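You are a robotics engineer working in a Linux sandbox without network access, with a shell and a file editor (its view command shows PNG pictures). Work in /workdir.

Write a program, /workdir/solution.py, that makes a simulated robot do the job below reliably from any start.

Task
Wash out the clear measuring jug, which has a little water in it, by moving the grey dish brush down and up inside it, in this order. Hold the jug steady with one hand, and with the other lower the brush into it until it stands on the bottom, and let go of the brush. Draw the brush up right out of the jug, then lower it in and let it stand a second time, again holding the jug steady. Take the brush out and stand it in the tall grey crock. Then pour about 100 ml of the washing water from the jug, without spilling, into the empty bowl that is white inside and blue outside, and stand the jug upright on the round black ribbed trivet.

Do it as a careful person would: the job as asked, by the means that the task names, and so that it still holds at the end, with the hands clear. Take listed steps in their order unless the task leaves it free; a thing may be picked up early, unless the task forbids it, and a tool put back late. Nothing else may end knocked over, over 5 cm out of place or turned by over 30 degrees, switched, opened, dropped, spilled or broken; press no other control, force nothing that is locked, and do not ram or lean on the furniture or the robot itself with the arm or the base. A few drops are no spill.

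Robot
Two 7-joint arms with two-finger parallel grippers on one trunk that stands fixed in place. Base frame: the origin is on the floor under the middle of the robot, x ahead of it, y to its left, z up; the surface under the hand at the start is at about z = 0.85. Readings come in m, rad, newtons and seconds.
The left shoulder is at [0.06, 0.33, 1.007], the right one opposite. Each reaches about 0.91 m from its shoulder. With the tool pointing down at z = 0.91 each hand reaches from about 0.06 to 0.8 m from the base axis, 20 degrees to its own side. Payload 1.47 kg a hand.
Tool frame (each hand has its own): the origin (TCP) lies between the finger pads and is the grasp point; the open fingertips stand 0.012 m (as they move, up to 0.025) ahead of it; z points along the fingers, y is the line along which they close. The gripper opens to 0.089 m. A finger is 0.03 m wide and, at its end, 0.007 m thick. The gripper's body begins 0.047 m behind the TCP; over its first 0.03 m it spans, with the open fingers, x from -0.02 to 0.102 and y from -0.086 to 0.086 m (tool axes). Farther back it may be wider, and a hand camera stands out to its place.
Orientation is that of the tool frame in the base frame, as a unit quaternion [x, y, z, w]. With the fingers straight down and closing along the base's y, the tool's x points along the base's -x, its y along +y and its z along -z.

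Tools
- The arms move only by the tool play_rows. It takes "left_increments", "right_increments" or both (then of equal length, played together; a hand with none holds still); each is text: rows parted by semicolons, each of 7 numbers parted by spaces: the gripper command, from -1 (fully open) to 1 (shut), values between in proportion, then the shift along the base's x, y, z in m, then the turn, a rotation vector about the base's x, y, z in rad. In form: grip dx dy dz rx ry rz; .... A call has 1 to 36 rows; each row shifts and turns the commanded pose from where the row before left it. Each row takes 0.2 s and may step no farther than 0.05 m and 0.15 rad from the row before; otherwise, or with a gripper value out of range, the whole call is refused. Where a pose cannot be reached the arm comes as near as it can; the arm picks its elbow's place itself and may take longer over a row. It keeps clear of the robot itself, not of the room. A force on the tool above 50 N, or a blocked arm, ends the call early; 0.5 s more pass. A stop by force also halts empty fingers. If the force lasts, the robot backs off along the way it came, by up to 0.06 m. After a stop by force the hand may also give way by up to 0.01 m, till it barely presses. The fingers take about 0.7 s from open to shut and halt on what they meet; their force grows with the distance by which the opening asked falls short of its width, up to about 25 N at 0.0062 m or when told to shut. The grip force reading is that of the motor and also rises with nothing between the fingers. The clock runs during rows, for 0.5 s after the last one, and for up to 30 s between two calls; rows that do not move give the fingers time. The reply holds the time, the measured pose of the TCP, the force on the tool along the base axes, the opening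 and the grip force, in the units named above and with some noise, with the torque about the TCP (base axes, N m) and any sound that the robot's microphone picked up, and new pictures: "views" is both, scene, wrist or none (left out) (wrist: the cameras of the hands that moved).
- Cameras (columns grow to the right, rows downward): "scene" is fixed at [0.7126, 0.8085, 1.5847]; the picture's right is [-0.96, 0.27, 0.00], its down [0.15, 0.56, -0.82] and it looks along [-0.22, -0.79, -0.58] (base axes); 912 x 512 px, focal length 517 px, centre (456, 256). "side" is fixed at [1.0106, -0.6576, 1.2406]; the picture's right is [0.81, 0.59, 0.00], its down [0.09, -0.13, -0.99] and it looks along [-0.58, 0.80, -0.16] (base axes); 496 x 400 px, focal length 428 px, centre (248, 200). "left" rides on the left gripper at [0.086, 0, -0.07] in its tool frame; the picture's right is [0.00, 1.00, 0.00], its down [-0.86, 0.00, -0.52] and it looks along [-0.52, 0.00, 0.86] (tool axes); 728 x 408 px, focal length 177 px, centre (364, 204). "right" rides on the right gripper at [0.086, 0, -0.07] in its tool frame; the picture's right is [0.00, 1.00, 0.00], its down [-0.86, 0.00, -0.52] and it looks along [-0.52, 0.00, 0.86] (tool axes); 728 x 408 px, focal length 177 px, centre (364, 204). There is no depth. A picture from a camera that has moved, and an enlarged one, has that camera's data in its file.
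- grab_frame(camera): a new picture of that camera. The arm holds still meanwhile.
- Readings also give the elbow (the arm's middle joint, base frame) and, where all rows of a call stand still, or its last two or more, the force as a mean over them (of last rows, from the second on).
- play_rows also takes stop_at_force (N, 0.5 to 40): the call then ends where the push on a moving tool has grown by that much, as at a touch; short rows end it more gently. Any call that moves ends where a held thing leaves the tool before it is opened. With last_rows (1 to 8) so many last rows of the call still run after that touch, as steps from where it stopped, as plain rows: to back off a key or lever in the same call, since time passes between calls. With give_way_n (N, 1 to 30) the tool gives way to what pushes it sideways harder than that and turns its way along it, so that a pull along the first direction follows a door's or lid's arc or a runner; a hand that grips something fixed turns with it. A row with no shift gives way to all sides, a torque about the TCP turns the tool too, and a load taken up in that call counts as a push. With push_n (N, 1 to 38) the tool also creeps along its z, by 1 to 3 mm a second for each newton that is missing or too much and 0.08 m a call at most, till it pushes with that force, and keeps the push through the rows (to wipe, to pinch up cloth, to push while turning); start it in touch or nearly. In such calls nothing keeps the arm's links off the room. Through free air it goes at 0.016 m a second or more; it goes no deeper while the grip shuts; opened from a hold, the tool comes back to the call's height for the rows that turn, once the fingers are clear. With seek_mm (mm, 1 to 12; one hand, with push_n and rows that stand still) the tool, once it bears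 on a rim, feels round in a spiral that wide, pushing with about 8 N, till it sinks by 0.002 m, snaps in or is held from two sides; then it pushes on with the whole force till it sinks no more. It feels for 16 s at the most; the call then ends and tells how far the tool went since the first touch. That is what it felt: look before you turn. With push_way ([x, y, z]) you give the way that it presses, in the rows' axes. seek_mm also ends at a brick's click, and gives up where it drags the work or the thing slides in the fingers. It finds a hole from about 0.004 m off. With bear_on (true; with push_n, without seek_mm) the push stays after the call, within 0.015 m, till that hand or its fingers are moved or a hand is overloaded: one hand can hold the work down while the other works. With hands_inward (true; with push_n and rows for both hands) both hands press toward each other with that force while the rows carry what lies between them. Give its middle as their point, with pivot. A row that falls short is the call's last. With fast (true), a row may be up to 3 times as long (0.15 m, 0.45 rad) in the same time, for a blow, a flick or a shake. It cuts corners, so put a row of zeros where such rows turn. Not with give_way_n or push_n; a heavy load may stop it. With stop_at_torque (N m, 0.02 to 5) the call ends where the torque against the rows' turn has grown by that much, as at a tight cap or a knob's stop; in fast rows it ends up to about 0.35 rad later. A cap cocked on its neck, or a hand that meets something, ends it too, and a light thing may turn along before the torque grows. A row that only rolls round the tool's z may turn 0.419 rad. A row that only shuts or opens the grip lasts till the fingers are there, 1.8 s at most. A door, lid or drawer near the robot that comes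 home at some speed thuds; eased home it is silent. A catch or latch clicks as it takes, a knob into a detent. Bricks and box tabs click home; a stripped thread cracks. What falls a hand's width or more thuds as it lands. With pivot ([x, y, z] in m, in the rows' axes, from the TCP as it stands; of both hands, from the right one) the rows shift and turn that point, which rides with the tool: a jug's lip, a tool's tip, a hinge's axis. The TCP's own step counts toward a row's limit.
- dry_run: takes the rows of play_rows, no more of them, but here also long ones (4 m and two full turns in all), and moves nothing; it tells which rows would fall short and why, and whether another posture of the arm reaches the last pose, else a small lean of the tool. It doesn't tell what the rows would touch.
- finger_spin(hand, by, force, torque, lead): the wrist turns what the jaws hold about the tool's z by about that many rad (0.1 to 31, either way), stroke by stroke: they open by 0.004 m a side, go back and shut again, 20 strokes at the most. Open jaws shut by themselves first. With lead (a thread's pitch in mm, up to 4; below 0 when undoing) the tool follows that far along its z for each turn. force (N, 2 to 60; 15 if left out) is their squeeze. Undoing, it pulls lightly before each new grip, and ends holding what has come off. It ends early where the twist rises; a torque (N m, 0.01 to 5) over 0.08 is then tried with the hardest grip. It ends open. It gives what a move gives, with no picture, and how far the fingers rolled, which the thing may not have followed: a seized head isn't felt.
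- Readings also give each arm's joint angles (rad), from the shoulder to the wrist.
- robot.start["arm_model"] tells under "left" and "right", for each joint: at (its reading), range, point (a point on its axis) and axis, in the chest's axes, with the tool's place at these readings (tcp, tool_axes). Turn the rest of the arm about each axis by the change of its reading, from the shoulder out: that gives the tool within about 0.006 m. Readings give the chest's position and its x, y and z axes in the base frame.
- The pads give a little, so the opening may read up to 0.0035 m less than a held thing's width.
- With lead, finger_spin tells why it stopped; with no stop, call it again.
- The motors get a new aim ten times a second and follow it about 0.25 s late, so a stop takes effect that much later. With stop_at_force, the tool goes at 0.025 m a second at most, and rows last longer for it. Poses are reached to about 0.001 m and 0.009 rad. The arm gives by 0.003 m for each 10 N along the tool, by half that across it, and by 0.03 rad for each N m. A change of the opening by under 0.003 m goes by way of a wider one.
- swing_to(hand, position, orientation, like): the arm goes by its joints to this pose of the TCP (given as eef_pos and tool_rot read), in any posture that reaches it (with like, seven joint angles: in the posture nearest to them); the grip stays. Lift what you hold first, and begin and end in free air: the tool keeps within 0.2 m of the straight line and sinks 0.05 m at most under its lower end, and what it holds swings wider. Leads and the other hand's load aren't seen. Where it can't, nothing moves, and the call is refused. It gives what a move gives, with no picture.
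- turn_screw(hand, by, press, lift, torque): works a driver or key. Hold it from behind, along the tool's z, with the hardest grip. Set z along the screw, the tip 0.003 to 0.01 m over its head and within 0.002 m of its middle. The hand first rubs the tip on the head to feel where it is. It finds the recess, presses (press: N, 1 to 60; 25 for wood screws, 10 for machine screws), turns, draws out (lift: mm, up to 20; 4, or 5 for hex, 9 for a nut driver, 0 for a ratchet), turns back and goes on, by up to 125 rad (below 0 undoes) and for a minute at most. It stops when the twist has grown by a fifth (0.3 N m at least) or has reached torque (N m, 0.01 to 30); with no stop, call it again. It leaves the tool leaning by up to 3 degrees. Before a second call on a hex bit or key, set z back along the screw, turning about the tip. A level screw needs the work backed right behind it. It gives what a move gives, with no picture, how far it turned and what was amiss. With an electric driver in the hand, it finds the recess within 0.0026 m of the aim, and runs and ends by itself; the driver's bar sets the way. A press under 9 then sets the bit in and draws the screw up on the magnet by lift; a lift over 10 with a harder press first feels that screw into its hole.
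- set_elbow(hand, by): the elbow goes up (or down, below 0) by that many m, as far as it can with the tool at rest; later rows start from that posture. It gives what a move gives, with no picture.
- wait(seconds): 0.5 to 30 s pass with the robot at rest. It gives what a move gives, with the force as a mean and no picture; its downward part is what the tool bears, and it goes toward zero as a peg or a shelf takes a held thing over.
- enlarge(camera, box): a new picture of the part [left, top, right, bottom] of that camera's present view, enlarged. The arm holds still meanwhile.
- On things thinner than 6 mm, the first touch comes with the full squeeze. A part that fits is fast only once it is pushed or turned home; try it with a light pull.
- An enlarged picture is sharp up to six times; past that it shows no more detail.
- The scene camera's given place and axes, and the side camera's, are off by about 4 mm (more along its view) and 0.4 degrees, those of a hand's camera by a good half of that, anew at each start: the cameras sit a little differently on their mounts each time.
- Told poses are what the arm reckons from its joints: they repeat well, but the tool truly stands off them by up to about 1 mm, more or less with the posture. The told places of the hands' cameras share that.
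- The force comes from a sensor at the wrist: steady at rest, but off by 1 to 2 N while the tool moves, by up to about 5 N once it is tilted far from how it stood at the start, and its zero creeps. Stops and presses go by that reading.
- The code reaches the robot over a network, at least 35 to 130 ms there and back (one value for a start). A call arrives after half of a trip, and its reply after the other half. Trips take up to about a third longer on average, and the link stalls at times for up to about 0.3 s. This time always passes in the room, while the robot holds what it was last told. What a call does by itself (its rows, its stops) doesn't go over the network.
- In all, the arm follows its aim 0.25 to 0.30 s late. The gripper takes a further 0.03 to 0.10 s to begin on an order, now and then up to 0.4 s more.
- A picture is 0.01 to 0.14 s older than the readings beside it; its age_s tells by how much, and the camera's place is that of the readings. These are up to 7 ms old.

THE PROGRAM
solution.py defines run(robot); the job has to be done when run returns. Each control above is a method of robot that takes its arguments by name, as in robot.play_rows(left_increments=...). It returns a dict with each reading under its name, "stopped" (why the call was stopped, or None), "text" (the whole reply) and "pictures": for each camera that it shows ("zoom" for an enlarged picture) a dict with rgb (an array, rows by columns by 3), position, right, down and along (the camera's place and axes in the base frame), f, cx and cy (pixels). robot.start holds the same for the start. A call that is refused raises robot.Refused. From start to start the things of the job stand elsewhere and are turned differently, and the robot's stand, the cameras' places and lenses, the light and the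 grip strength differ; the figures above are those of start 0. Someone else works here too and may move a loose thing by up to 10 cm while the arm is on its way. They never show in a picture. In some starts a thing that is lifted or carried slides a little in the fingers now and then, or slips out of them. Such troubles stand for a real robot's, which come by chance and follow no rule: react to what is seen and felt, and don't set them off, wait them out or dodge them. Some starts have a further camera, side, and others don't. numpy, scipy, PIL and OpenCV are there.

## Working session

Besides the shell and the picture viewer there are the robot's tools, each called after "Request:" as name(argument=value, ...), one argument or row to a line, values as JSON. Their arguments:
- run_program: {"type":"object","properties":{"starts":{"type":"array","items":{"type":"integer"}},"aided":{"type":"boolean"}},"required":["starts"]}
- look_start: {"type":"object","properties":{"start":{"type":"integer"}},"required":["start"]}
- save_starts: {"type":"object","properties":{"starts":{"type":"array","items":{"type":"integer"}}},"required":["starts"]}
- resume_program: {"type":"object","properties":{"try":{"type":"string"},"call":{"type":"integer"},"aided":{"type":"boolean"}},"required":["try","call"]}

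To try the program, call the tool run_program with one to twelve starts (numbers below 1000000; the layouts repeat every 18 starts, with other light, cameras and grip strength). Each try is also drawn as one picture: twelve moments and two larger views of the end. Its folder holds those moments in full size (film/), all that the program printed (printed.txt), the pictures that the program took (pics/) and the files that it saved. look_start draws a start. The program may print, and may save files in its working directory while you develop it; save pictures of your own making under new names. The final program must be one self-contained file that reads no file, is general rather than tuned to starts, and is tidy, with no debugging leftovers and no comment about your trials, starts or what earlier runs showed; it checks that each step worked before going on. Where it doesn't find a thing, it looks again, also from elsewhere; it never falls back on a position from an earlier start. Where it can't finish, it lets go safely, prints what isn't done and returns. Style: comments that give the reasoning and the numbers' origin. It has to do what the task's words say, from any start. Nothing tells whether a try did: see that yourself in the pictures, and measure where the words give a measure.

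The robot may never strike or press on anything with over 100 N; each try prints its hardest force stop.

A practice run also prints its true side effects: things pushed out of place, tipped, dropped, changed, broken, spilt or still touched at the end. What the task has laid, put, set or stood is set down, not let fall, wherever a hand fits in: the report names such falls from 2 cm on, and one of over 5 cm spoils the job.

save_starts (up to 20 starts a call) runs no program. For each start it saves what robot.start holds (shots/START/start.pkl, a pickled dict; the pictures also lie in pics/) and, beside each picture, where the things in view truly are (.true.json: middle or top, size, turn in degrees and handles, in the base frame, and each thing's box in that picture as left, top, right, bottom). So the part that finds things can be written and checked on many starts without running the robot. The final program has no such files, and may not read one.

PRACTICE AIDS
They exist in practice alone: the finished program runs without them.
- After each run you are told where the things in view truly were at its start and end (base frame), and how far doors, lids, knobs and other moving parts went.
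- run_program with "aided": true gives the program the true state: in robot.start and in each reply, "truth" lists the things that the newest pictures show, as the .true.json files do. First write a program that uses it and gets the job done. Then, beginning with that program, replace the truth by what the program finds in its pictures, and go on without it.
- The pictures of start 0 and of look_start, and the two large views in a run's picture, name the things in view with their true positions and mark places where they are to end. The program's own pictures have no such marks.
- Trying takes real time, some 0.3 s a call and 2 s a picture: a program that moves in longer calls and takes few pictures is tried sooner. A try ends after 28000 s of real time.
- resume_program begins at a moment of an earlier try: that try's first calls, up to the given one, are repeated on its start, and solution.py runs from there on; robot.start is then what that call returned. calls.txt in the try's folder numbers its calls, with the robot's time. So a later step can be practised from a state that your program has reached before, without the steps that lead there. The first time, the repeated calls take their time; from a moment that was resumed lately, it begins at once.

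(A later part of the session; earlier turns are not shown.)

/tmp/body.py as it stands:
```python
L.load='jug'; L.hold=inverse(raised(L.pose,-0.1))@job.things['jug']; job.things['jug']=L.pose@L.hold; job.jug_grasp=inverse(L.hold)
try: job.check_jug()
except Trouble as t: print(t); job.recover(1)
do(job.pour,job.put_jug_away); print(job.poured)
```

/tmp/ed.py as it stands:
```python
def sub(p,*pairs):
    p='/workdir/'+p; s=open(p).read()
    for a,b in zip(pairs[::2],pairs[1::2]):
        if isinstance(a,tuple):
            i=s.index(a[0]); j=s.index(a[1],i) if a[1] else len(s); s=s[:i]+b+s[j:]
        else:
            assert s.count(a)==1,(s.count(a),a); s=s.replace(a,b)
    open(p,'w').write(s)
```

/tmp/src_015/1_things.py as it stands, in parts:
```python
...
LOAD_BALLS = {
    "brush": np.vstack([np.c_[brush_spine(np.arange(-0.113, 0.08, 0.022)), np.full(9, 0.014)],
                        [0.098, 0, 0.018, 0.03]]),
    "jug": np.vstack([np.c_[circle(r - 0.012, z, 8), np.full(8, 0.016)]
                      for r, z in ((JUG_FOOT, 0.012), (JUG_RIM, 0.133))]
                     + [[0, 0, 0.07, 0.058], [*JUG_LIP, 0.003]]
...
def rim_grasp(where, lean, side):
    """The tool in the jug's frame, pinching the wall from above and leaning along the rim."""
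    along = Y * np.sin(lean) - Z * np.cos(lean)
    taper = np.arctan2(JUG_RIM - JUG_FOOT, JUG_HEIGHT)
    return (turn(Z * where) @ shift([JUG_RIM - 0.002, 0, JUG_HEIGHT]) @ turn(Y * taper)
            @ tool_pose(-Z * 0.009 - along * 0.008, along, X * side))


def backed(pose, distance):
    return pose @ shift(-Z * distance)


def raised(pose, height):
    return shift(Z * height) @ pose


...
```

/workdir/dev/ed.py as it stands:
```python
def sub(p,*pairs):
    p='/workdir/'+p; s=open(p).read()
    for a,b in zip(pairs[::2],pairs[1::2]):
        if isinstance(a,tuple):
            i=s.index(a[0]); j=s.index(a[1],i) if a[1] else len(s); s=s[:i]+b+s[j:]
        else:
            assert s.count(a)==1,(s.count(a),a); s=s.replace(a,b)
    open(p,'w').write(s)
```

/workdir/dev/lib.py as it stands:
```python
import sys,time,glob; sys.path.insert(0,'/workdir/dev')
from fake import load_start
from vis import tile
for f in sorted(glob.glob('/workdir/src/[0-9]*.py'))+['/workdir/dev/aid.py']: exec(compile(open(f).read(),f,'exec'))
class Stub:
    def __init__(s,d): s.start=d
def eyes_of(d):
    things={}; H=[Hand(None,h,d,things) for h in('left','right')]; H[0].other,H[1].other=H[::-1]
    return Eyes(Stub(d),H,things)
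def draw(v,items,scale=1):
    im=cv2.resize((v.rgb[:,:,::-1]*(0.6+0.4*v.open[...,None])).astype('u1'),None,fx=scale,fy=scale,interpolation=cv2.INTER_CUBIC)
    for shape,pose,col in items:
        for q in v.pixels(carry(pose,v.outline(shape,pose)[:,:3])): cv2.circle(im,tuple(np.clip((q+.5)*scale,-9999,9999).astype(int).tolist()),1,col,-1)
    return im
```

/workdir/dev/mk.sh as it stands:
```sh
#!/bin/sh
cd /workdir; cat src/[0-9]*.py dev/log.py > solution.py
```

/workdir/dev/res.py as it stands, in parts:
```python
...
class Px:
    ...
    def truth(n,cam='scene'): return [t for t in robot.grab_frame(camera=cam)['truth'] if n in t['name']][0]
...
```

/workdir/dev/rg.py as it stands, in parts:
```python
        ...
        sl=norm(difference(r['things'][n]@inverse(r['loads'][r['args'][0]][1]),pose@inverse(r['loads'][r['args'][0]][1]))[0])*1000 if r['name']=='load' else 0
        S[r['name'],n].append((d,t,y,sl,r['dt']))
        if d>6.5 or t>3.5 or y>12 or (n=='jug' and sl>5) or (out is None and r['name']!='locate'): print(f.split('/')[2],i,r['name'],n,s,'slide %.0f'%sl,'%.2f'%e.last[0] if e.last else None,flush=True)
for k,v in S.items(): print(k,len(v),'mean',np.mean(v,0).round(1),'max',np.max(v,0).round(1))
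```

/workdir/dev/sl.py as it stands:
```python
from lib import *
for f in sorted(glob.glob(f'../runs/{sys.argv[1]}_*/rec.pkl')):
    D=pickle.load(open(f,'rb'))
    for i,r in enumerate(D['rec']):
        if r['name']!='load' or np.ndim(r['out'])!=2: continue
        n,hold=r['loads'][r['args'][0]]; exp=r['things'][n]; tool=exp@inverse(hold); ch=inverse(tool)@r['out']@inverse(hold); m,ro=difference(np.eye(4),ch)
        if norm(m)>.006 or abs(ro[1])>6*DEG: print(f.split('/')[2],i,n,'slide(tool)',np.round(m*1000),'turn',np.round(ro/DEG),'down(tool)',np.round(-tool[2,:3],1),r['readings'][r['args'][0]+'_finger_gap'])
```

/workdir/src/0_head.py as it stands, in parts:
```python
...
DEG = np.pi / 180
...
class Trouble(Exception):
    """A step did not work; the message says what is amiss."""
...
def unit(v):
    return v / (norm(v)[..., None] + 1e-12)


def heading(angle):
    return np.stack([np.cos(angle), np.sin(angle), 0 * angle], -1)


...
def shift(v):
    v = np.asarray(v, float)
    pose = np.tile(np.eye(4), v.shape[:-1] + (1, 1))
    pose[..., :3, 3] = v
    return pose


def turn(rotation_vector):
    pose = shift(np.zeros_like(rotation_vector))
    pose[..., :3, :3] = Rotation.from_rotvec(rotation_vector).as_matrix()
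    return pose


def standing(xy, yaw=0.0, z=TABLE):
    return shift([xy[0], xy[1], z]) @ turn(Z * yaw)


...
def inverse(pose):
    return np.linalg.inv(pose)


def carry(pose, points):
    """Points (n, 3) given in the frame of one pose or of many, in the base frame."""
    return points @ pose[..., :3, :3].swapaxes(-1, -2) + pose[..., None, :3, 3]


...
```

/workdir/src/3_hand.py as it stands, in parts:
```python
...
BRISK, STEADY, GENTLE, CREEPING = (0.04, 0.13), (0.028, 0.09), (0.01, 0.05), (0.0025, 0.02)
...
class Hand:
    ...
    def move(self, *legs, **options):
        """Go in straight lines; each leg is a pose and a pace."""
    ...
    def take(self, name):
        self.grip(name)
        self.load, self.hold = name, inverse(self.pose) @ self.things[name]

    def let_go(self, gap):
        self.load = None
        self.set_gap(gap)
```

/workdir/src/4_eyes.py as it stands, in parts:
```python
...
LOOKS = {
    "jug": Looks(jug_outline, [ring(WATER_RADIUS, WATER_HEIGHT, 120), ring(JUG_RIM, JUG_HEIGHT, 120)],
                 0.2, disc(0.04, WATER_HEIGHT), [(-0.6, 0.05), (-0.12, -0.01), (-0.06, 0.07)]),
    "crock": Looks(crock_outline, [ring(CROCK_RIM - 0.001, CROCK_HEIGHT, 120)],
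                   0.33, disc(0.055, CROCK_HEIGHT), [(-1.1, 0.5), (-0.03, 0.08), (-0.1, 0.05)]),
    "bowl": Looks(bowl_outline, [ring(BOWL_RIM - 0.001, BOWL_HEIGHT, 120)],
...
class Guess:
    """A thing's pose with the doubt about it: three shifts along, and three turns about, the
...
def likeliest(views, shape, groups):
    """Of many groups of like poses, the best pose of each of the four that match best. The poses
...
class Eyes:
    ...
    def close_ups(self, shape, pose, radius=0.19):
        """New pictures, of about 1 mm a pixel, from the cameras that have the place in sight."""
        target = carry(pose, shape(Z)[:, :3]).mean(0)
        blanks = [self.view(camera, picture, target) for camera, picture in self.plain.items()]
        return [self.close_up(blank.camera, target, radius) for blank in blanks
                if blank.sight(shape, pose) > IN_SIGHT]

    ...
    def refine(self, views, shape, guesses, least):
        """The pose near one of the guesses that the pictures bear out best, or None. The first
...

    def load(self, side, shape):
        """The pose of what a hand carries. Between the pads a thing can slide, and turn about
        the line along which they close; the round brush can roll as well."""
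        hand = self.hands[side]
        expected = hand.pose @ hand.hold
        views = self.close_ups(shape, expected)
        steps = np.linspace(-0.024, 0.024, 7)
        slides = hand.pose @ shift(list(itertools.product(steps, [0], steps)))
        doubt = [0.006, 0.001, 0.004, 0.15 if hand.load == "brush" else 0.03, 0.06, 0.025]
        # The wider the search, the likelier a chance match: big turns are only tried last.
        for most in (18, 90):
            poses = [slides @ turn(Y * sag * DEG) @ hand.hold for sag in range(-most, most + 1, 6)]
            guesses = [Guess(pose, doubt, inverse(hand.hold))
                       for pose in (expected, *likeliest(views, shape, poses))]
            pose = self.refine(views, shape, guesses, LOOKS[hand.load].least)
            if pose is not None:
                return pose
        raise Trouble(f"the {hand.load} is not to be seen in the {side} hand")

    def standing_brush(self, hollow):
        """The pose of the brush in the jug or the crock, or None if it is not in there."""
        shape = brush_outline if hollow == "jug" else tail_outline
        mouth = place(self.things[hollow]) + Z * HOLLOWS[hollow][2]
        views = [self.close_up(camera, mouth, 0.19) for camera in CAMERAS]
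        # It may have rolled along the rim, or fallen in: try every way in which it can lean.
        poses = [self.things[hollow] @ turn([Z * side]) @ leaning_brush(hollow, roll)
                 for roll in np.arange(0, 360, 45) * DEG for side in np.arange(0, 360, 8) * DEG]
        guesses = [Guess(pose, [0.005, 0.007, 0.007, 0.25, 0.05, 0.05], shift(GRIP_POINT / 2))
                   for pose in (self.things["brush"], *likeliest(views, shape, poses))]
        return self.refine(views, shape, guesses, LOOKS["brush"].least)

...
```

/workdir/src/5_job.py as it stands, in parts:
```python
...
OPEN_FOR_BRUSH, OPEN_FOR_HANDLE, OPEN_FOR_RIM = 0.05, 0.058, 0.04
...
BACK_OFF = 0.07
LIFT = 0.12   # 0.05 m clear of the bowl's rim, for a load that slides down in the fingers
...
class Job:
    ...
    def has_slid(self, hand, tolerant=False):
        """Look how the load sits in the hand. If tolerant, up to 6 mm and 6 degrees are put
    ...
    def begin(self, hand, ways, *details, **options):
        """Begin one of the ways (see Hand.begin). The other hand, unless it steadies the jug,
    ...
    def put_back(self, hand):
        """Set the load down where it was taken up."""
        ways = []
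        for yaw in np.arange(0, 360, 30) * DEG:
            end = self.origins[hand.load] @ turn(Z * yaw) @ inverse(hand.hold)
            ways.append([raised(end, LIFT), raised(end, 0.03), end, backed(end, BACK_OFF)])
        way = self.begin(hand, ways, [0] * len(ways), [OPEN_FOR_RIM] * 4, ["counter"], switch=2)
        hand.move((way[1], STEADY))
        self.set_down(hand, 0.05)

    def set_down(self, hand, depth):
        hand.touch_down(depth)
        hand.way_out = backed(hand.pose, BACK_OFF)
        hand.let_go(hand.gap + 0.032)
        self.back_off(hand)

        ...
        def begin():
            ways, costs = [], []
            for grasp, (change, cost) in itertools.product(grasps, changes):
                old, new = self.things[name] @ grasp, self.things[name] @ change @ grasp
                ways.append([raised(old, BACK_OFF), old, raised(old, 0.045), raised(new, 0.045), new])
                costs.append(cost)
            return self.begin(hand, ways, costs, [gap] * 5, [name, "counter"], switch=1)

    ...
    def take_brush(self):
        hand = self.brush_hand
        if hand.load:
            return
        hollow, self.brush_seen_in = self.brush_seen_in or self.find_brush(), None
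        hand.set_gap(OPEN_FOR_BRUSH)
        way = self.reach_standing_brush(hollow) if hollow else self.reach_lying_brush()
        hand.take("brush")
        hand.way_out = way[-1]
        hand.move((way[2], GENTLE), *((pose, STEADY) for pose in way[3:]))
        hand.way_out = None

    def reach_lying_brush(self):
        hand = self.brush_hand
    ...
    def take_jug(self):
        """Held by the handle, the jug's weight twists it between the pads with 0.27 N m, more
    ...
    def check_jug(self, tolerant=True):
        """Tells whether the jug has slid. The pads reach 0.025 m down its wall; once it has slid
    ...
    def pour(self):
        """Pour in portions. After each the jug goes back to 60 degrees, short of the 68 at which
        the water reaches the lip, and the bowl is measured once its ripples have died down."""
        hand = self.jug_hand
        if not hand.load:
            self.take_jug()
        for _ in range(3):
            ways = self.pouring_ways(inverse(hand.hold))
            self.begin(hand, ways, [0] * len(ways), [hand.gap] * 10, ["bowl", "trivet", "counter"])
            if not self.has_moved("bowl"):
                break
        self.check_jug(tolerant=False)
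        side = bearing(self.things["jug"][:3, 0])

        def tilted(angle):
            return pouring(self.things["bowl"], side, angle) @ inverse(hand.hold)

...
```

View /workdir/view/z.png

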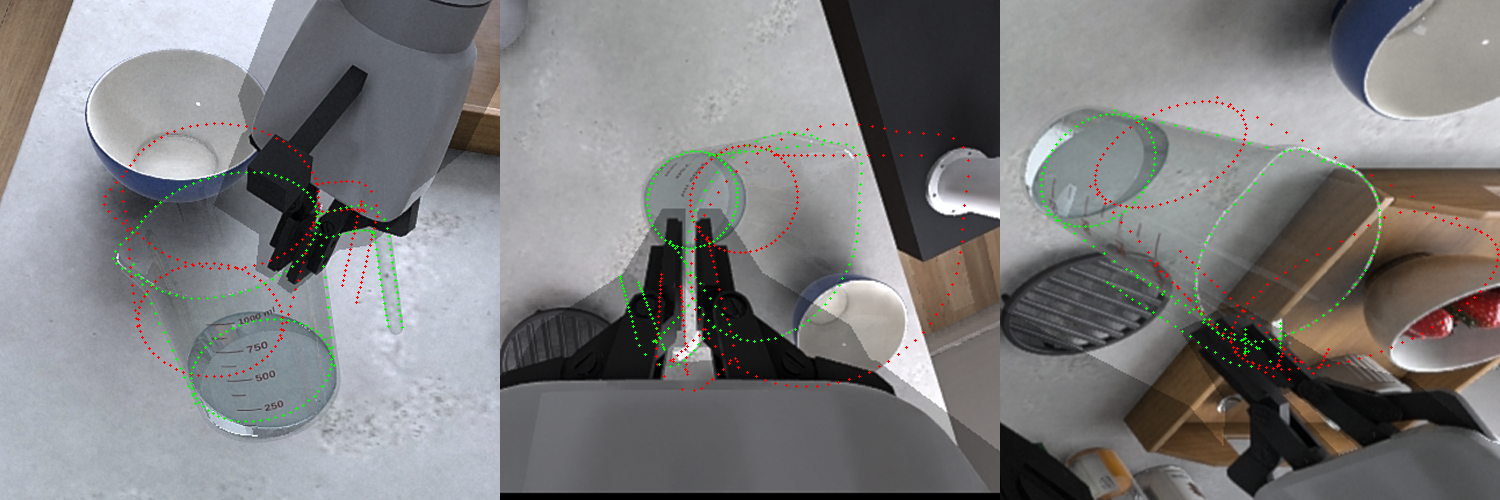

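```bash
cd /workdir/dev; export OMP_NUM_THREADS=1; python3 - <<'EOF'
from ed import sub
sub('src/4_eyes.py',
('    def load(self, side, shape):','    def standing_brush'),
'''    def load(self, side, shape):
        """The pose of what a hand carries. Between the pads a thing can slide, and turn about
        the line along which they close. The round brush can roll as well, and what hangs by the
        very fingertips swings the way that its weight pulls it."""
        hand = self.hands[side]
        expected = hand.pose @ hand.hold
        views = self.close_ups(shape, expected)
        steps = np.linspace(-0.024, 0.024, 7)
        slides = hand.pose @ shift(list(itertools.product(steps, [0], steps)))
        middle = carry(hand.hold, LOAD_BALLS[hand.load][:, :3]).mean(0)
        swing = unit(np.cross(hand.pose[2, :3], middle))
        small = np.outer(range(-18, 19, 6), Y)
        big = np.r_[np.outer(range(-90, 91, 6), Y), np.outer(range(3, 46, 3), swing)]
        doubt = [0.006, 0.001, 0.004, 0.15 if hand.load == "brush" else 0.03, 0.06, 0.025]
        # The wider the search, the likelier a chance match: big turns need a second camera.
        for turns in (small, big)[:len(views)]:
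            poses = [slides @ turn(angles * DEG) @ hand.hold for angles in turns]
            guesses = [Guess(pose, doubt, inverse(hand.hold))
                       for pose in (expected, *likeliest(views, shape, poses))]
            pose = self.refine(views, shape, guesses, LOOKS[hand.load].least)
            if pose is not None:
                return pose
        raise Trouble(f"the {hand.load} is not to be seen in the {side} hand")

''')
sub('src/5_job.py',
('            ways.append([raised(end, LIFT), raised(end, 0.03)','    def set_down'),
'''            ways.append([raised(end, LIFT), end, backed(end, BACK_OFF)])
        self.begin(hand, ways, [0] * len(ways), [OPEN_FOR_RIM] * 3, ["counter"], switch=1)
        self.set_down(hand, LIFT + 0.02)

''',
'''        hand.way_out = None
        self.check_jug()
''','''        hand.way_out = None
''',
'''            self.take_jug()
        for _ in range(3):''','''            self.take_jug()
        self.check_jug()
        for _ in range(3):''',
'''            self.take_jug()
        begin()
''','''            self.take_jug()
        self.has_slid(hand, tolerant=True)
        begin()
''')
EOF
python3 rp.py 024_start90; python3 rp.py 015_start65 13; python3 res.py 021_start90 21 /tmp/body.py
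```

```text
0 load jug 3.2s 0.35 x3 3/3  [-1 -1  1] yaw 20/18 tilt 18.5/18 | before [-25   6  30] yaw 20/18 tilt 0.0/18
1 locate bowl 0.2s 0.75 x1 3/3  [-416  445    2] 
2 load jug 2.2s 0.37 x3 2/2  [0 0 2] yaw 79/76 tilt 26.8/27 | before [-35 -11  38] yaw 80/76 tilt 0.2/27
3 locate bowl 0.2s 0.76 x1 3/3  [-416  445    2] 
4 load jug 2.2s 0.36 x3 2/2  [1 0 2] yaw 79/76 tilt 27.0/27 | before [-34 -11  38] yaw 80/76 tilt 0.2/27
5 locate bowl 0.2s 0.78 x2 3/3  [-416  445    2] 
6 load jug 2.4s 0.38 x3 2/2  [ 0 -1  2] yaw 79/76 tilt 27.6/27 | before [-35 -13  38] yaw 80/76 tilt 0.4/27
7 locate bowl 0.2s 0.76 x2 3/3  [-416  445    2] 
8 load jug 2.3s 0.38 x3 2/2  [ 1 -1  1] yaw 79/76 tilt 27.5/27 | before [-34 -13  38] yaw 80/76 tilt 0.3/27
9 locate bowl 0.2s 0.78 x1 3/3  [-416  445    2] 
10 load jug 2.4s 0.38 x3 2/2  [1 0 2] yaw 78/76 tilt 28.4/28 | before [-35 -13  38] yaw 80/76 tilt 0.3/28
11 load jug 3.2s 0.33 x4 3/3  [ 0  2 -1] yaw 133/130 tilt 26.3/25 | before [ -9 -33  38] yaw 135/130 tilt 0.1/25
12 load jug 3.0s 0.32 x4 3/3  [1 2 1] yaw 134/131 tilt 27.8/26 | before [ -8 -35  37] yaw 135/131 tilt 0.1/26
13 load jug 3.2s 0.31 x5 3/3  [ 2  4 -1] yaw 134/130 tilt 29.0/26 | before [ -8 -35  38] yaw 135/130 tilt 0.1/26
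14 load jug 3.1s 0.31 x7 3/3  [1 1 0] yaw 132/130 tilt 27.2/26 | before [ -8 -35  38] yaw 135/130 tilt 0.4/26
15 load jug 3.3s 0.32 x5 3/3  [1 0 0] yaw 133/130 tilt 25.9/26 | before [ -8 -34  38] yaw 135/130 tilt 0.3/26
13 load brush 2.2s 0.42 x3 2/3  [ 4 -2 -2] yaw -57/-55 tilt 141.8/144 | before [-30  49 -22] yaw -73/-55 tilt 93.0/144
```

Request:
resume_program(
  try="021_start90",
  call=150,
  aided=true,
)

```text
start 90: the program ran to its end; ended at 393 s after 132 calls; force stops 0; side effects: none; picture: runs/025_start90/film.png
truly, at the start (base frame, m): measuring jug middle [0.5, 0.108, 0.922], turned 22.0 degrees; dish brush middle [0.36, -0.149, 0.87], turned 95.0 degrees; utensil crock middle [0.647, -0.206, 0.93], turned -36.0 degrees; cereal bowl middle [0.415, 0.343, 0.884], turned 108.0 degrees; trivet top [0.791, 0.246, 0.868], turned 66.0 degrees
truly, at the end (base frame, m): measuring jug middle [0.777, 0.253, 0.94], turned 150.0 degrees; dish brush middle [0.666, -0.217, 0.977], turned 153.0 degrees; utensil crock middle [0.647, -0.206, 0.93], turned -36.0 degrees; cereal bowl middle [0.415, 0.343, 0.884], turned 108.0 degrees; trivet top [0.791, 0.246, 0.868], turned 66.0 degrees
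the jug slid in the fingers
pour the jug slid in the fingers
101.32881960919593
real 507 s, cpu 23 s
```

```bash
cd /workdir/dev; export OMP_NUM_THREADS=1; python3 rp.py 025_start90 | cut -c1-150; python3 sl.py 025; grep -v '^   swing\|^   off' ../runs/025_start90/log.txt | cut -c1-120 | head -50
```

```text
0 load jug 2.0s 0.43 x4 3/3  [-1  3 -3] yaw 20/20 tilt 6.2/8 | before [-9  5 23] yaw 20/20 tilt 0.0/8
1 locate jug 0.8s 0.49 x1 3/3  [0 0 0] yaw 45/45 tilt 0.0/0 
2 locate jug 0.6s 0.46 x0 3/3  [0 1 0] yaw 45/45 tilt 0.0/0 
3 near_l jug 0.6s 0.47 x1 3/3  [0 0 0] yaw 45/45 tilt 0.0/0 | before [0 1 0] yaw 45/45 tilt 0.0/0
4 load jug 2.1s 0.39 x3 3/3  [-1  1 -1] yaw 48/49 tilt 8.3/10 | before [-10   8  24] yaw 45/49 tilt 0.2/10
5 locate jug 0.7s 0.50 x3 3/3  [0 1 0] yaw 77/77 tilt 0.0/0 
6 locate jug 0.6s 0.47 x1 3/3  [0 1 0] yaw 77/77 tilt 0.0/0 
7 near_l jug 0.7s 0.47 x1 3/3  [0 1 0] yaw 76/77 tilt 0.0/0 | before [0 1 0] yaw 77/77 tilt 0.0/0
8 load jug 2.1s 0.45 x2 3/3  [0 0 1] yaw 78/79 tilt 1.1/2 | before [-1  3  7] yaw 77/79 tilt 0.1/2
9 locate bowl 0.2s 0.76 x1 3/3  [-415  443    2] 
10 load jug 1.3s 0.45 x3 2/2  [-1  0  0] yaw 82/83 tilt 1.9/2 | before [-1  2  7] yaw 80/83 tilt 0.4/2
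11 load jug 0.7s 0.23 x0 1/1  [ 2  1 -2] yaw 83/84 tilt 58.2/59 | before [0 2 0] yaw 83/84 tilt 59.5/59
12 locate bowl 0.2s 0.81 x2 3/3  [-415  445    2] 
13 water_ bowl 0.2s 0.056 140 141 26.549247384989137 [-415  445    2] 
14 load jug 0.7s 0.28 x0 1/1  [1 2 0] yaw 83/85 tilt 59.1/58 | before [0 4 2] yaw 82/85 tilt 60.0/58
15 locate bowl 0.2s 0.79 x1 3/3  [-415  444    2] 
16 water_ bowl 0.2s 0.052 141 142 83.17638431055597 [-415  444    2] 
17 load jug 0.7s 0.29 x0 1/1  [1 2 0] yaw 83/84 tilt 59.1/58 | before [0 3 2] yaw 82/84 tilt 60.1/58
18 locate bowl 0.3s 0.79 x2 3/3  [-415  445    2] 
19 water_ bowl 0.2s 0.055 138 140 101.32881960919593 [-415  445    2] 
20 load jug 1.4s 0.40 x1 2/2  [0 0 0] yaw 83/83 tilt 2.4/2 | before [-2  2  0] yaw 82/83 tilt 0.4/2
21 load jug 2.0s 0.38 x3 3/3  [-1  0 -1] yaw 151/151 tilt 1.8/2 | before [-4 -1 -2] yaw 150/151 tilt 0.2/2
22 locate trivet 0.3s 0.63 x3 3/3  [-1  1  0] 
23 locate trivet 0.2s 0.62 x1 3/3  [-1  1  0] 
24 jug_on jug 0.5s 0.38 x2 3/3 True [0 1 1] yaw 150/150 tilt 0.2/0 | before [0 1 1] yaw 150/150 tilt 0.2/0
025_start90 0 jug slide(tool) [-8. -1. 20.] turn [ 6. -0.  2.] down(tool) [-0.3 -0.1  0.9] 0.0065
025_start90 4 jug slide(tool) [-6. -1. 19.] turn [8. 4. 1.] down(tool) [-0.3 -0.1  0.9] 0.0068
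025_start90 10 jug slide(tool) [-4. -0.  6.] turn [ 0.  2. -2.] down(tool) [-0.3 -0.1  0.9] 0.006
   look 0 load ['left'] ['scene', 'left', 'right'] 1.8s pose
222.4 play_rows check_jug>put_back>move gaps 0.0068 0.05 F [-0.2, 1.0, -3.3] [-0.2, 0.4, 0.1]  
230.2 play_rows check_jug>put_back>set_down>touch_down>move gaps 0.0068 0.05 F [-0.2, 1.1, -2.8] [0.0, 0.4, 0.4]  
232.8 play_rows check_jug>put_back>set_down>touch_down>move gaps 0.0068 0.05 F [-0.2, 1.1, -2.3] [-0.1, 0.3, 0.2] stoppe
234.4 play_rows check_jug>put_back>set_down>let_go>set_gap gaps 0.0384 0.05 F [0.6, 1.3, -0.1] [-0.1, 0.4, 0.1]  
235.8 play_rows check_jug>put_back>set_down>back_off>move gaps 0.0384 0.05 F [-0.5, 1.1, -0.4] [-0.4, 0.5, -0.1]  
237.2 play_rows recover>set_gap gaps 0.0384 0.058 F [-0.4, 1.2, -0.1] [-0.1, 0.2, 0.0]  
238.1 play_rows recover>park>move gaps 0.0384 0.058 F [-0.5, 1.1, -0.4] [-0.2, 0.5, 0.1]  
239.3 play_rows recover>set_gap gaps 0.0585 0.058 F [-0.3, 1.1, -0.2] [-0.3, 0.4, 0.0]  
240.9 swing_to recover>park>travel gaps 0.0585 0.058 F [0.2, 0.7, 0.0] [0.1, 0.3, 0.1]  
242.2 swing_to recover>park>travel gaps 0.0585 0.058 F [-0.3, 0.1, 0.1] [0.0, 0.3, 0.2]  
243.5 swing_to recover>park>travel gaps 0.0585 0.058 F [-0.3, 0.0, 0.1] [-0.1, 0.4, 0.1]  
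   look 1 locate ['jug'] ['scene', 'left', 'right'] 0.7s None
247.1 swing_to close_in_on_jug>travel gaps 0.0585 0.058 F [0.1, 0.4, 0.0] [0.1, 0.7, -0.1]  
248.3 swing_to close_in_on_jug>travel gaps 0.0585 0.058 F [-0.1, 0.1, -0.4] [0.2, 0.1, 0.1]  
249.6 swing_to close_in_on_jug>travel gaps 0.0585 0.058 F [0.0, 0.5, -0.4] [0.1, 0.3, 0.0]  
251.1 swing_to close_in_on_jug>travel gaps 0.0585 0.058 F [-0.8, 0.9, 0.1] [0.0, 0.4, -0.2]  
   look 2 locate ['jug'] ['scene', 'left', 'right'] 0.6s None
253.4 play_rows do>pour>take_jug>close_in_on_jug>set_gap gaps 0.0405 0.058 F [-0.5, 1.2, -0.2] [0.2, 0.4, 0.0]  
254.3 play_rows do>pour>take_jug>close_in_on_jug>close_in>move gaps 0.0405 0.058 F [-0.3, 1.2, -0.1] [0.1, 0.3, -0.2]  
257.8 play_rows pour>take_jug>close_in_on_jug>close_in>feel_way_to>move gaps 0.0405 0.058 F [-0.5, 1.1, -0.2] [0.0, 0.7,
   look 3 near_last_place ['jug'] ['scene', 'left', 'right'] 0.6s pose
260.3 play_rows do>pour>take_jug>take>grip>set_gap gaps 0.0065 0.058 F [-0.8, 1.3, -0.2] [0.0, 0.4, 0.0]  
263.6 play_rows do>pour>take_jug>move gaps 0.0068 0.058 F [-0.5, 1.2, -3.1] [-0.1, 0.6, -0.2]  
   look 4 load ['left'] ['scene', 'left', 'right'] 1.7s pose
267.8 play_rows pour>check_jug>put_back>move gaps 0.0068 0.058 F [-0.5, 1.1, -3.0] [-0.1, 0.7, 0.2]  
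275.7 play_rows pour>check_jug>put_back>set_down>touch_down>move gaps 0.0068 0.058 F [-0.5, 1.1, -2.8] [-0.1, 0.5, 0.2] 
279.3 play_rows pour>check_jug>put_back>set_down>touch_down>move gaps 0.0068 0.058 F [-0.6, 1.1, -2.9] [-0.2, 0.4, 0.1] 
280.8 play_rows pour>check_jug>put_back>set_down>let_go>set_gap gaps 0.0384 0.058 F [-0.7, 1.0, -0.3] [-0.3, 0.4, -0.1] 
282.1 play_rows pour>check_jug>put_back>set_down>back_off>move gaps 0.0384 0.058 F [-0.1, 0.8, -0.2] [-0.2, 0.6, 0.0]  
282.9 play_rows do>recover>park>move gaps 0.0384 0.058 F [-0.3, 0.9, -0.3] [-0.2, 0.1, -0.1]  
284.2 play_rows do>recover>set_gap gaps 0.0585 0.058 F [-0.3, 1.0, -0.2] [0.0, 0.7, -0.2]  
285.6 swing_to do>recover>park>travel gaps 0.0585 0.058 F [-0.6, 0.5, 0.0] [-0.2, 0.6, -0.1]  
286.8 swing_to do>recover>park>travel gaps 0.0585 0.058 F [-0.3, 0.5, -0.1] [0.0, 0.6, 0.1]  
288.0 swing_to do>recover>park>travel gaps 0.0585 0.058 F [0.0, 0.0, -0.4] [-0.1, 0.3, 0.0]  
289.3 swing_to do>recover>park>travel gaps 0.0585 0.058 F [-0.3, -0.1, -0.2] [-0.1, 0.6, 0.0]  
   look 5 locate ['jug'] ['scene', 'left', 'right'] 0.6s None
292.9 swing_to close_in_on_jug>travel gaps 0.0585 0.058 F [0.1, 0.2, 0.2] [0.2, 0.7, 0.3]  
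294.2 swing_to close_in_on_jug>travel gaps 0.0585 0.058 F [-0.2, 0.7, 0.0] [-0.1, 0.5, -0.2]  
295.6 swing_to close_in_on_jug>travel gaps 0.0585 0.058 F [-0.3, 1.0, -0.1] [0.0, 0.6, 0.2]  
297.0 swing_to close_in_on_jug>travel gaps 0.0585 0.058 F [-0.5, 1.1, 0.0] [0.1, 0.4, 0.1]  
   look 6 locate ['jug'] ['scene', 'left', 'right'] 0.6s None
299.5 play_rows do>pour>take_jug>close_in_on_jug>set_gap gaps 0.0405 0.058 F [-0.9, 1.0, -0.1] [0.0, 0.3, 0.2]  
303.0 play_rows pour>take_jug>close_in_on_jug>close_in>feel_way_to>move gaps 0.0405 0.058 F [-0.6, 1.4, -0.4] [-0.1, 0.5
   look 7 near_last_place ['jug'] ['scene', 'left', 'right'] 0.6s pose
305.5 play_rows do>pour>take_jug>take>grip>set_gap gaps 0.0065 0.058 F [-0.8, 0.9, -0.2] [-0.3, 0.4, 0.3]  
308.8 play_rows do>pour>take_jug>move gaps 0.006 0.058 F [-0.6, 1.0, -3.2] [-0.4, 0.5, 0.4]  
   look 8 load ['left'] ['scene', 'left', 'right'] 1.9s pose
314.5 play_rows do>pour>move gaps 0.006 0.058 F [-0.3, 0.7, -3.0] [-0.1, 0.4, 0.3]  
   look 9 locate ['bowl'] ['scene', 'left', 'right'] 0.3s None
```

```bash
cd /workdir/dev; cat > /tmp/body.py <<'EOF'
G0=inverse(job.things['jug'])@L.pose
def jug():
    t=truth('jug','scene'); return standing(np.array(t['centre'])-0.0145*heading(np.array(t['yaw']*DEG)),t['yaw']*DEG)
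def trial(tag,G,pace,first=False):
    if not first:
        job.things['jug']=jug(); P=job.things['jug']@G; L.move((P,STEADY))
    L.take('jug'); P=L.pose; g=L.gap; F=L.readings['left_wrist_force']
    L.move((raised(P,.05),pace))
    t=truth('jug','scene'); e=carry(L.pose@L.hold,np.array([[.0145,0,.0725]]))[0]; d=t['centre']-e
    print(tag,g,L.gap,'off',np.round(1000*d),t['tilt'],F)
    L.move((raised(P,-d[2]),GENTLE)); L.let_go(.04)
trial('creep',G0,CREEPING,True)
for k in range(3): trial('same',G0,GENTLE)
for k in range(2): trial('shallow6',backed(G0,.006),GENTLE)
for k in range(2): trial('deep5',backed(G0,-.005),GENTLE)
for k in range(2): trial('lean35',rim_grasp(-45*DEG,-35*DEG,-1),GENTLE)
for k in range(2): trial('same',G0,GENTLE)
trial('creep',G0,CREEPING)
EOF
python3 res.py 021_start90 21 /tmp/body.py
```

```text
(no output)
```

Request:
resume_program(
  try="021_start90",
  call=149,
  aided=true,
)

```text
start 90: the program crashed; ended at 286 s after 58 calls; force stops 0; side effects: none; picture: runs/026_start90/film.png
truly, at the start (base frame, m): measuring jug middle [0.5, 0.108, 0.922], turned 22.0 degrees; dish brush middle [0.36, -0.149, 0.87], turned 95.0 degrees; utensil crock middle [0.647, -0.206, 0.93], turned -36.0 degrees; cereal bowl middle [0.415, 0.343, 0.884], turned 108.0 degrees; trivet top [0.791, 0.246, 0.868], turned 66.0 degrees
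truly, at the end (base frame, m): measuring jug middle [0.523, 0.091, 0.927], turned 25.0 degrees; dish brush middle [0.666, -0.217, 0.977], turned 153.0 degrees; utensil crock middle [0.647, -0.206, 0.93], turned -36.0 degrees; cereal bowl middle [0.415, 0.343, 0.884], turned 108.0 degrees; trivet top [0.791, 0.246, 0.868], turned 66.0 degrees; trivet middle [0.791, 0.246, 0.859], turned 66.0 degrees; wooden bowl middle [0.83, -0.1, 0.882], turned -90.0 degrees
creep 0.0065 0.0065 off [ 0. -1.  0.] 1 [-0.7, 1.0, -0.2]
same 0.0065 0.0065 off [ 1.  0. -1.] 1 [-0.3, 1.2, -0.2]
same 0.0065 0.0065 off [ 1. -1.  0.] 1 [-0.7, 1.2, 0.3]
same 0.0065 0.0065 off [ 1. -1.  0.] 1 [-0.4, 0.9, -0.1]
shallow6 0.0065 0.0065 off [ 0. -0.  1.] 1 [0.1, 1.3, 0.1]
shallow6 0.0065 0.0065 off [ 1. -1.  0.] 1 [-0.7, 1.2, -0.1]
deep5 0.0065 0.0065 off [ 0. -1.  0.] 1 [-0.5, 1.1, -0.3]
deep5 0.0065 0.0065 off [ 1. -1.  1.] 1 [-0.4, 1.0, -0.1]
real 84 s, cpu 1 s
Traceback (most recent call last):
  File "solution.py", line 1997, in run
    def run(robot): _r2(Px(robot))
                    ~~~^^^^^^^^^^^
  File "solution.py", line 1992, in run
    try: _run(Proxy(robot))
         ~~~~^^^^^^^^^^^^^^
  File "solution.py", line 1953, in run
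    for k in range(2): trial('lean35',rim_grasp(-45*DEG,-35*DEG,-1),GENTLE)
                       ~~~~~^^^^^^^^^^^^^^^^^^^^^^^^^^^^^^^^^^^^^^^^^^^^^^^
  File "solution.py", line 1945, in trial
    L.move((raised(P,.05),pace))
    ~~~~~~^^^^^^^^^^^^^^^^^^^^^^
  File "solution.py", line 682, in move
    self.play(rows, **options)
    ~~~~~~~~~^^^^^^^^^^^^^^^^^
  File "solution.py", line 673, in play
    self.call("play_rows", **{self.name + "_increments": text}, **options)
    ~~~~~~~~~^^^^^^^^^^^^^^^^^^^^^^^^^^^^^^^^^^^^^^^^^^^^^^^^^^^^^^^^^^^^^
  File "solution.py", line 665, in call
    raise Trouble(f"the {name} slipped out of the {self.name} hand")
<run_path>.Trouble: the jug slipped out of the left hand
```

```bash
cd /workdir/dev; export OMP_NUM_THREADS=1; sh mk.sh; python3 - <<'EOF'
from ed import sub
sub('dev/rg.py',"append((d,t,y,sl,r['dt']))","append((d,t,y,sl,r['dt'],e.last[0] if e.last else 0))","np.max(v,0).round(1))","np.max(v,0).round(1),'low clarity',np.sort(np.array(v)[:,-1])[:10].round(2))","or y>12 or","or y>(12 if r['name']!='load' else 45) or")
EOF
(timeout 560 python3 rg.py '0[12][135]' load 0 2 > /tmp/a.txt 2>&1 & timeout 560 python3 rg.py '0[12][135]' load 1 2 > /tmp/b.txt 2>&1; wait); tail -n 30 /tmp/a.txt /tmp/b.txt
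```

```text
==> /tmp/a.txt <==
011_start22 13 load brush [ 1  0 -2] yaw 131/132 tilt 100.2/95 slide 2 0.51
015_start79 19 load brush [3 2 9] yaw 144/-172 tilt 95.9/99 slide 13 0.41
021_start70 9 load brush [1 6 3] yaw 38/6 tilt 95.1/93 slide 3 0.40
025_start90 0 load jug [-1  3 -3] yaw 20/20 tilt 6.2/8 slide 22 0.43
025_start90 4 load jug [-1  1 -1] yaw 48/49 tilt 8.3/10 slide 20 0.39
025_start90 8 load jug [0 0 1] yaw 78/79 tilt 1.1/2 slide 6 0.45
025_start90 10 load jug [-1  0  0] yaw 82/83 tilt 1.9/2 slide 7 0.45
('load', 'brush') 57 mean [2.8 0.8 5.7 2.8 1.  0.5] max [ 9.7  5.2 44.  13.2  2.8  0.6] low clarity [0.39 0.39 0.4  0.41 0.41 0.42 0.44 0.44 0.44 0.44]
('load', 'jug') 77 mean [1.9 0.7 0.8 2.3 1.7 0.4] max [ 4.4  2.6  3.  21.6  2.5  0.5] low clarity [0.23 0.28 0.28 0.28 0.29 0.29 0.29 0.29 0.29 0.31]

==> /tmp/b.txt <==
015_start68 13 load brush [-3 -1 -6] yaw 44/41 tilt 92.9/94 slide 7 0.48
021_start94 27 load jug [2 0 2] yaw -178/-178 tilt 2.0/3 slide 6 0.32
('load', 'brush') 52 mean [2.5 0.6 4.8 2.5 1.  0.5] max [ 6.8  1.7 26.   9.2  1.4  0.5] low clarity [0.34 0.38 0.38 0.38 0.41 0.41 0.41 0.42 0.42 0.42]
('load', 'jug') 78 mean [2.  0.7 0.9 1.7 1.7 0.4] max [6.  3.5 4.  5.5 2.4 0.5] low clarity [0.27 0.28 0.29 0.29 0.3  0.3  0.3  0.3  0.31 0.31]
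```

```bash
cd /workdir/dev; export OMP_NUM_THREADS=1; (timeout 570 python3 rg.py '0[12][135]' jug,brush,crock,trivet,standing_brush 0 2 > /tmp/c.txt 2>&1 & timeout 570 python3 rg.py '0[12][135]' jug,brush,crock,trivet,standing_brush 1 2 > /tmp/d.txt 2>&1; wait); tail -n 30 /tmp/c.txt /tmp/d.txt
```

```text
==> /tmp/c.txt <==
011_start22 12 locate brush [2 2 0] yaw 125/126 tilt 95.0/100 slide 0 0.44
013_start63 13 standing_brush brush [  3  -4 -13] yaw 135/135 tilt 60.2/62 slide 0 0.49
TROUBLE the brush is not to be seen
013_start65 15 locate brush [ 379 -237 -112] yaw -175/106 tilt 124.8/62 slide 0 0.37
013_start65 16 locate brush [ 395 -238 -112] yaw -176/106 tilt 124.8/62 slide 0 0.26
013_start65 17 locate brush [ 415 -225 -110] yaw -8/106 tilt 95.0/62 slide 0 0.27
013_start65 18 locate brush [ 417 -233 -104] yaw -5/106 tilt 65.0/62 slide 0 0.32
013_start68 19 standing_brush brush [-29  33  -2] yaw -91/164 tilt 106.2/62 slide 0 0.56
015_start65 15 standing_brush brush [ 48  38 116] yaw 105/-39 tilt 63.1/102 slide 0 None
015_start65 16 locate brush [ 3  1 -1] yaw -39/-39 tilt 124.8/102 slide 0 0.43
015_start65 17 locate brush [-7  8  1] yaw 151/-39 tilt 95.0/102 slide 0 0.29
015_start65 18 locate brush [1 1 1] yaw -38/-39 tilt 95.0/102 slide 0 0.42
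015_start65 19 locate brush [0 1 1] yaw -39/-39 tilt 95.0/102 slide 0 0.48
015_start65 20 locate brush [-2  6  1] yaw -39/-39 tilt 95.0/102 slide 0 0.44
015_start79 21 standing_brush brush [-1 -7 -4] yaw 21/27 tilt 65.3/65 slide 0 0.70
TROUBLE the jug is not to be seen
021_start90 22 locate jug [-257   11  126] yaw 64/78 tilt 0.4/75 slide 0 None
TROUBLE the jug is not to be seen
021_start90 23 locate jug [-257   11  126] yaw 64/78 tilt 0.4/75 slide 0 None
TROUBLE the jug is not to be seen
021_start90 24 locate jug [-257   11  126] yaw 64/78 tilt 0.4/75 slide 0 None
TROUBLE the jug is not to be seen
021_start90 25 locate jug [-257   11  126] yaw 64/78 tilt 0.4/75 slide 0 None
('locate', 'brush') 64 mean [32.8  4.6  8.9  0.   3.5  0.5] max [488.9  65.  170.    0.   20.7   0.6] low clarity [0.   0.26 0.27 0.29 0.32 0.37 0.41 0.42 0.42 0.43]
('locate', 'jug') 83 mean [14.9  3.6  1.1  0.   0.6  0.4] max [286.4  74.6  14.    0.    1.4   0.5] low clarity [0.   0.   0.   0.   0.37 0.38 0.4  0.4  0.4  0.42]
('standing_brush', 'brush') 64 mean [5.3 2.2 4.8 0.  1.8 0.5] max [131.2  44.2 144.    0.    2.2   0.7] low clarity [0.   0.4  0.4  0.42 0.42 0.42 0.43 0.43 0.43 0.44]
('locate', 'crock') 54 mean [2.1 0.  0.  0.  0.2 0.5] max [4.  0.  0.  0.  0.4 0.6] low clarity [0.38 0.46 0.46 0.47 0.47 0.47 0.47 0.48 0.48 0.48]
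('locate', 'trivet') 32 mean [1.5 0.  0.  0.  0.2 0.6] max [3.2 0.  0.  0.  0.3 0.7] low clarity [0.45 0.54 0.54 0.55 0.56 0.57 0.57 0.57 0.58 0.58]
('near_last_place', 'brush') 16 mean [2.9 0.  0.2 0.  1.2 0.5] max [4.1 0.  1.  0.  1.5 0.6] low clarity [0.42 0.43 0.45 0.46 0.46 0.46 0.48 0.49 0.49 0.49]
('near_last_place', 'jug') 27 mean [1.2 0.  0.5 0.  0.6 0.5] max [2.8 0.  3.  0.  1.4 0.5] low clarity [0.4  0.41 0.42 0.42 0.43 0.43 0.43 0.43 0.45 0.45]

==> /tmp/d.txt <==
013_start58 9 locate crock [ 9 -7  0] slide 0 0.51
013_start67 13 standing_brush brush [ 2 -1 -9] yaw 120/121 tilt 59.2/62 slide 0 0.45
015_start71 1 locate brush [ 6  3 -1] yaw -85/-85 tilt 0.0/0 slide 0 0.44
021_start79 6 locate jug [-22   6   0] yaw -159/-44 tilt 0.0/0 slide 0 0.37
021_start79 11 locate jug [-22   6   0] yaw -159/-44 tilt 0.0/0 slide 0 0.38
021_start79 21 locate jug [-22   5   0] yaw -159/-44 tilt 0.0/0 slide 0 0.38
021_start79 23 locate jug [-22   6   0] yaw -159/-44 tilt 0.0/0 slide 0 0.38
('locate', 'brush') 40 mean [3.1 0.  0.  0.  1.5 0.5] max [6.8 0.  0.  0.  7.5 0.6] low clarity [0.37 0.38 0.42 0.43 0.44 0.44 0.44 0.44 0.46 0.46]
('locate', 'jug') 100 mean [2.1 0.  5.4 0.  0.6 0.5] max [ 22.8   0.  115.    0.    1.4   0.5] low clarity [0.34 0.36 0.37 0.37 0.37 0.37 0.38 0.38 0.38 0.38]
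('standing_brush', 'brush') 53 mean [2.5 0.7 0.5 0.  1.8 0.5] max [9.3 2.8 2.  0.  2.4 0.7] low clarity [0.38 0.39 0.43 0.44 0.44 0.44 0.45 0.45 0.46 0.46]
('locate', 'crock') 51 mean [1.9 0.  0.  0.  0.3 0.5] max [11.4  0.   0.   0.   0.4  0.6] low clarity [0.44 0.45 0.46 0.46 0.46 0.47 0.47 0.47 0.47 0.47]
('locate', 'trivet') 34 mean [1.3 0.  0.  0.  0.2 0.6] max [3.6 0.  0.  0.  0.3 0.7] low clarity [0.55 0.55 0.56 0.57 0.57 0.57 0.58 0.58 0.58 0.58]
('near_last_place', 'brush') 13 mean [2.4 0.  0.1 0.  1.2 0.5] max [4.1 0.  1.  0.  1.6 0.5] low clarity [0.35 0.43 0.45 0.46 0.46 0.47 0.47 0.49 0.49 0.49]
('near_last_place', 'jug') 28 mean [1.1 0.  0.5 0.  0.6 0.5] max [2.8 0.  3.  0.  1.3 0.5] low clarity [0.39 0.41 0.41 0.42 0.43 0.43 0.43 0.43 0.44 0.44]
```

```bash
cd /workdir/dev; export OMP_NUM_THREADS=1; python3 rp.py 013_start68 19; cp ../view/z.png /tmp/1.png; python3 rp.py 013_start58 9; python3 - <<'EOF'
import cv2,numpy as np
a=cv2.imread('/tmp/1.png'); b=cv2.imread('../view/z.png'); cv2.imwrite('../view/z.png',np.vstack([a,b]))
EOF
```

```text
19 standi brush 1.1s 0.56 x2 1/1  [-29  33  -2] yaw -91/164 tilt 106.2/62 | before [-4  4  0] yaw 165/164 tilt 62.8/62
9 locate crock 0.2s 0.51 x1 1/2  [ 9 -7  0] 
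```

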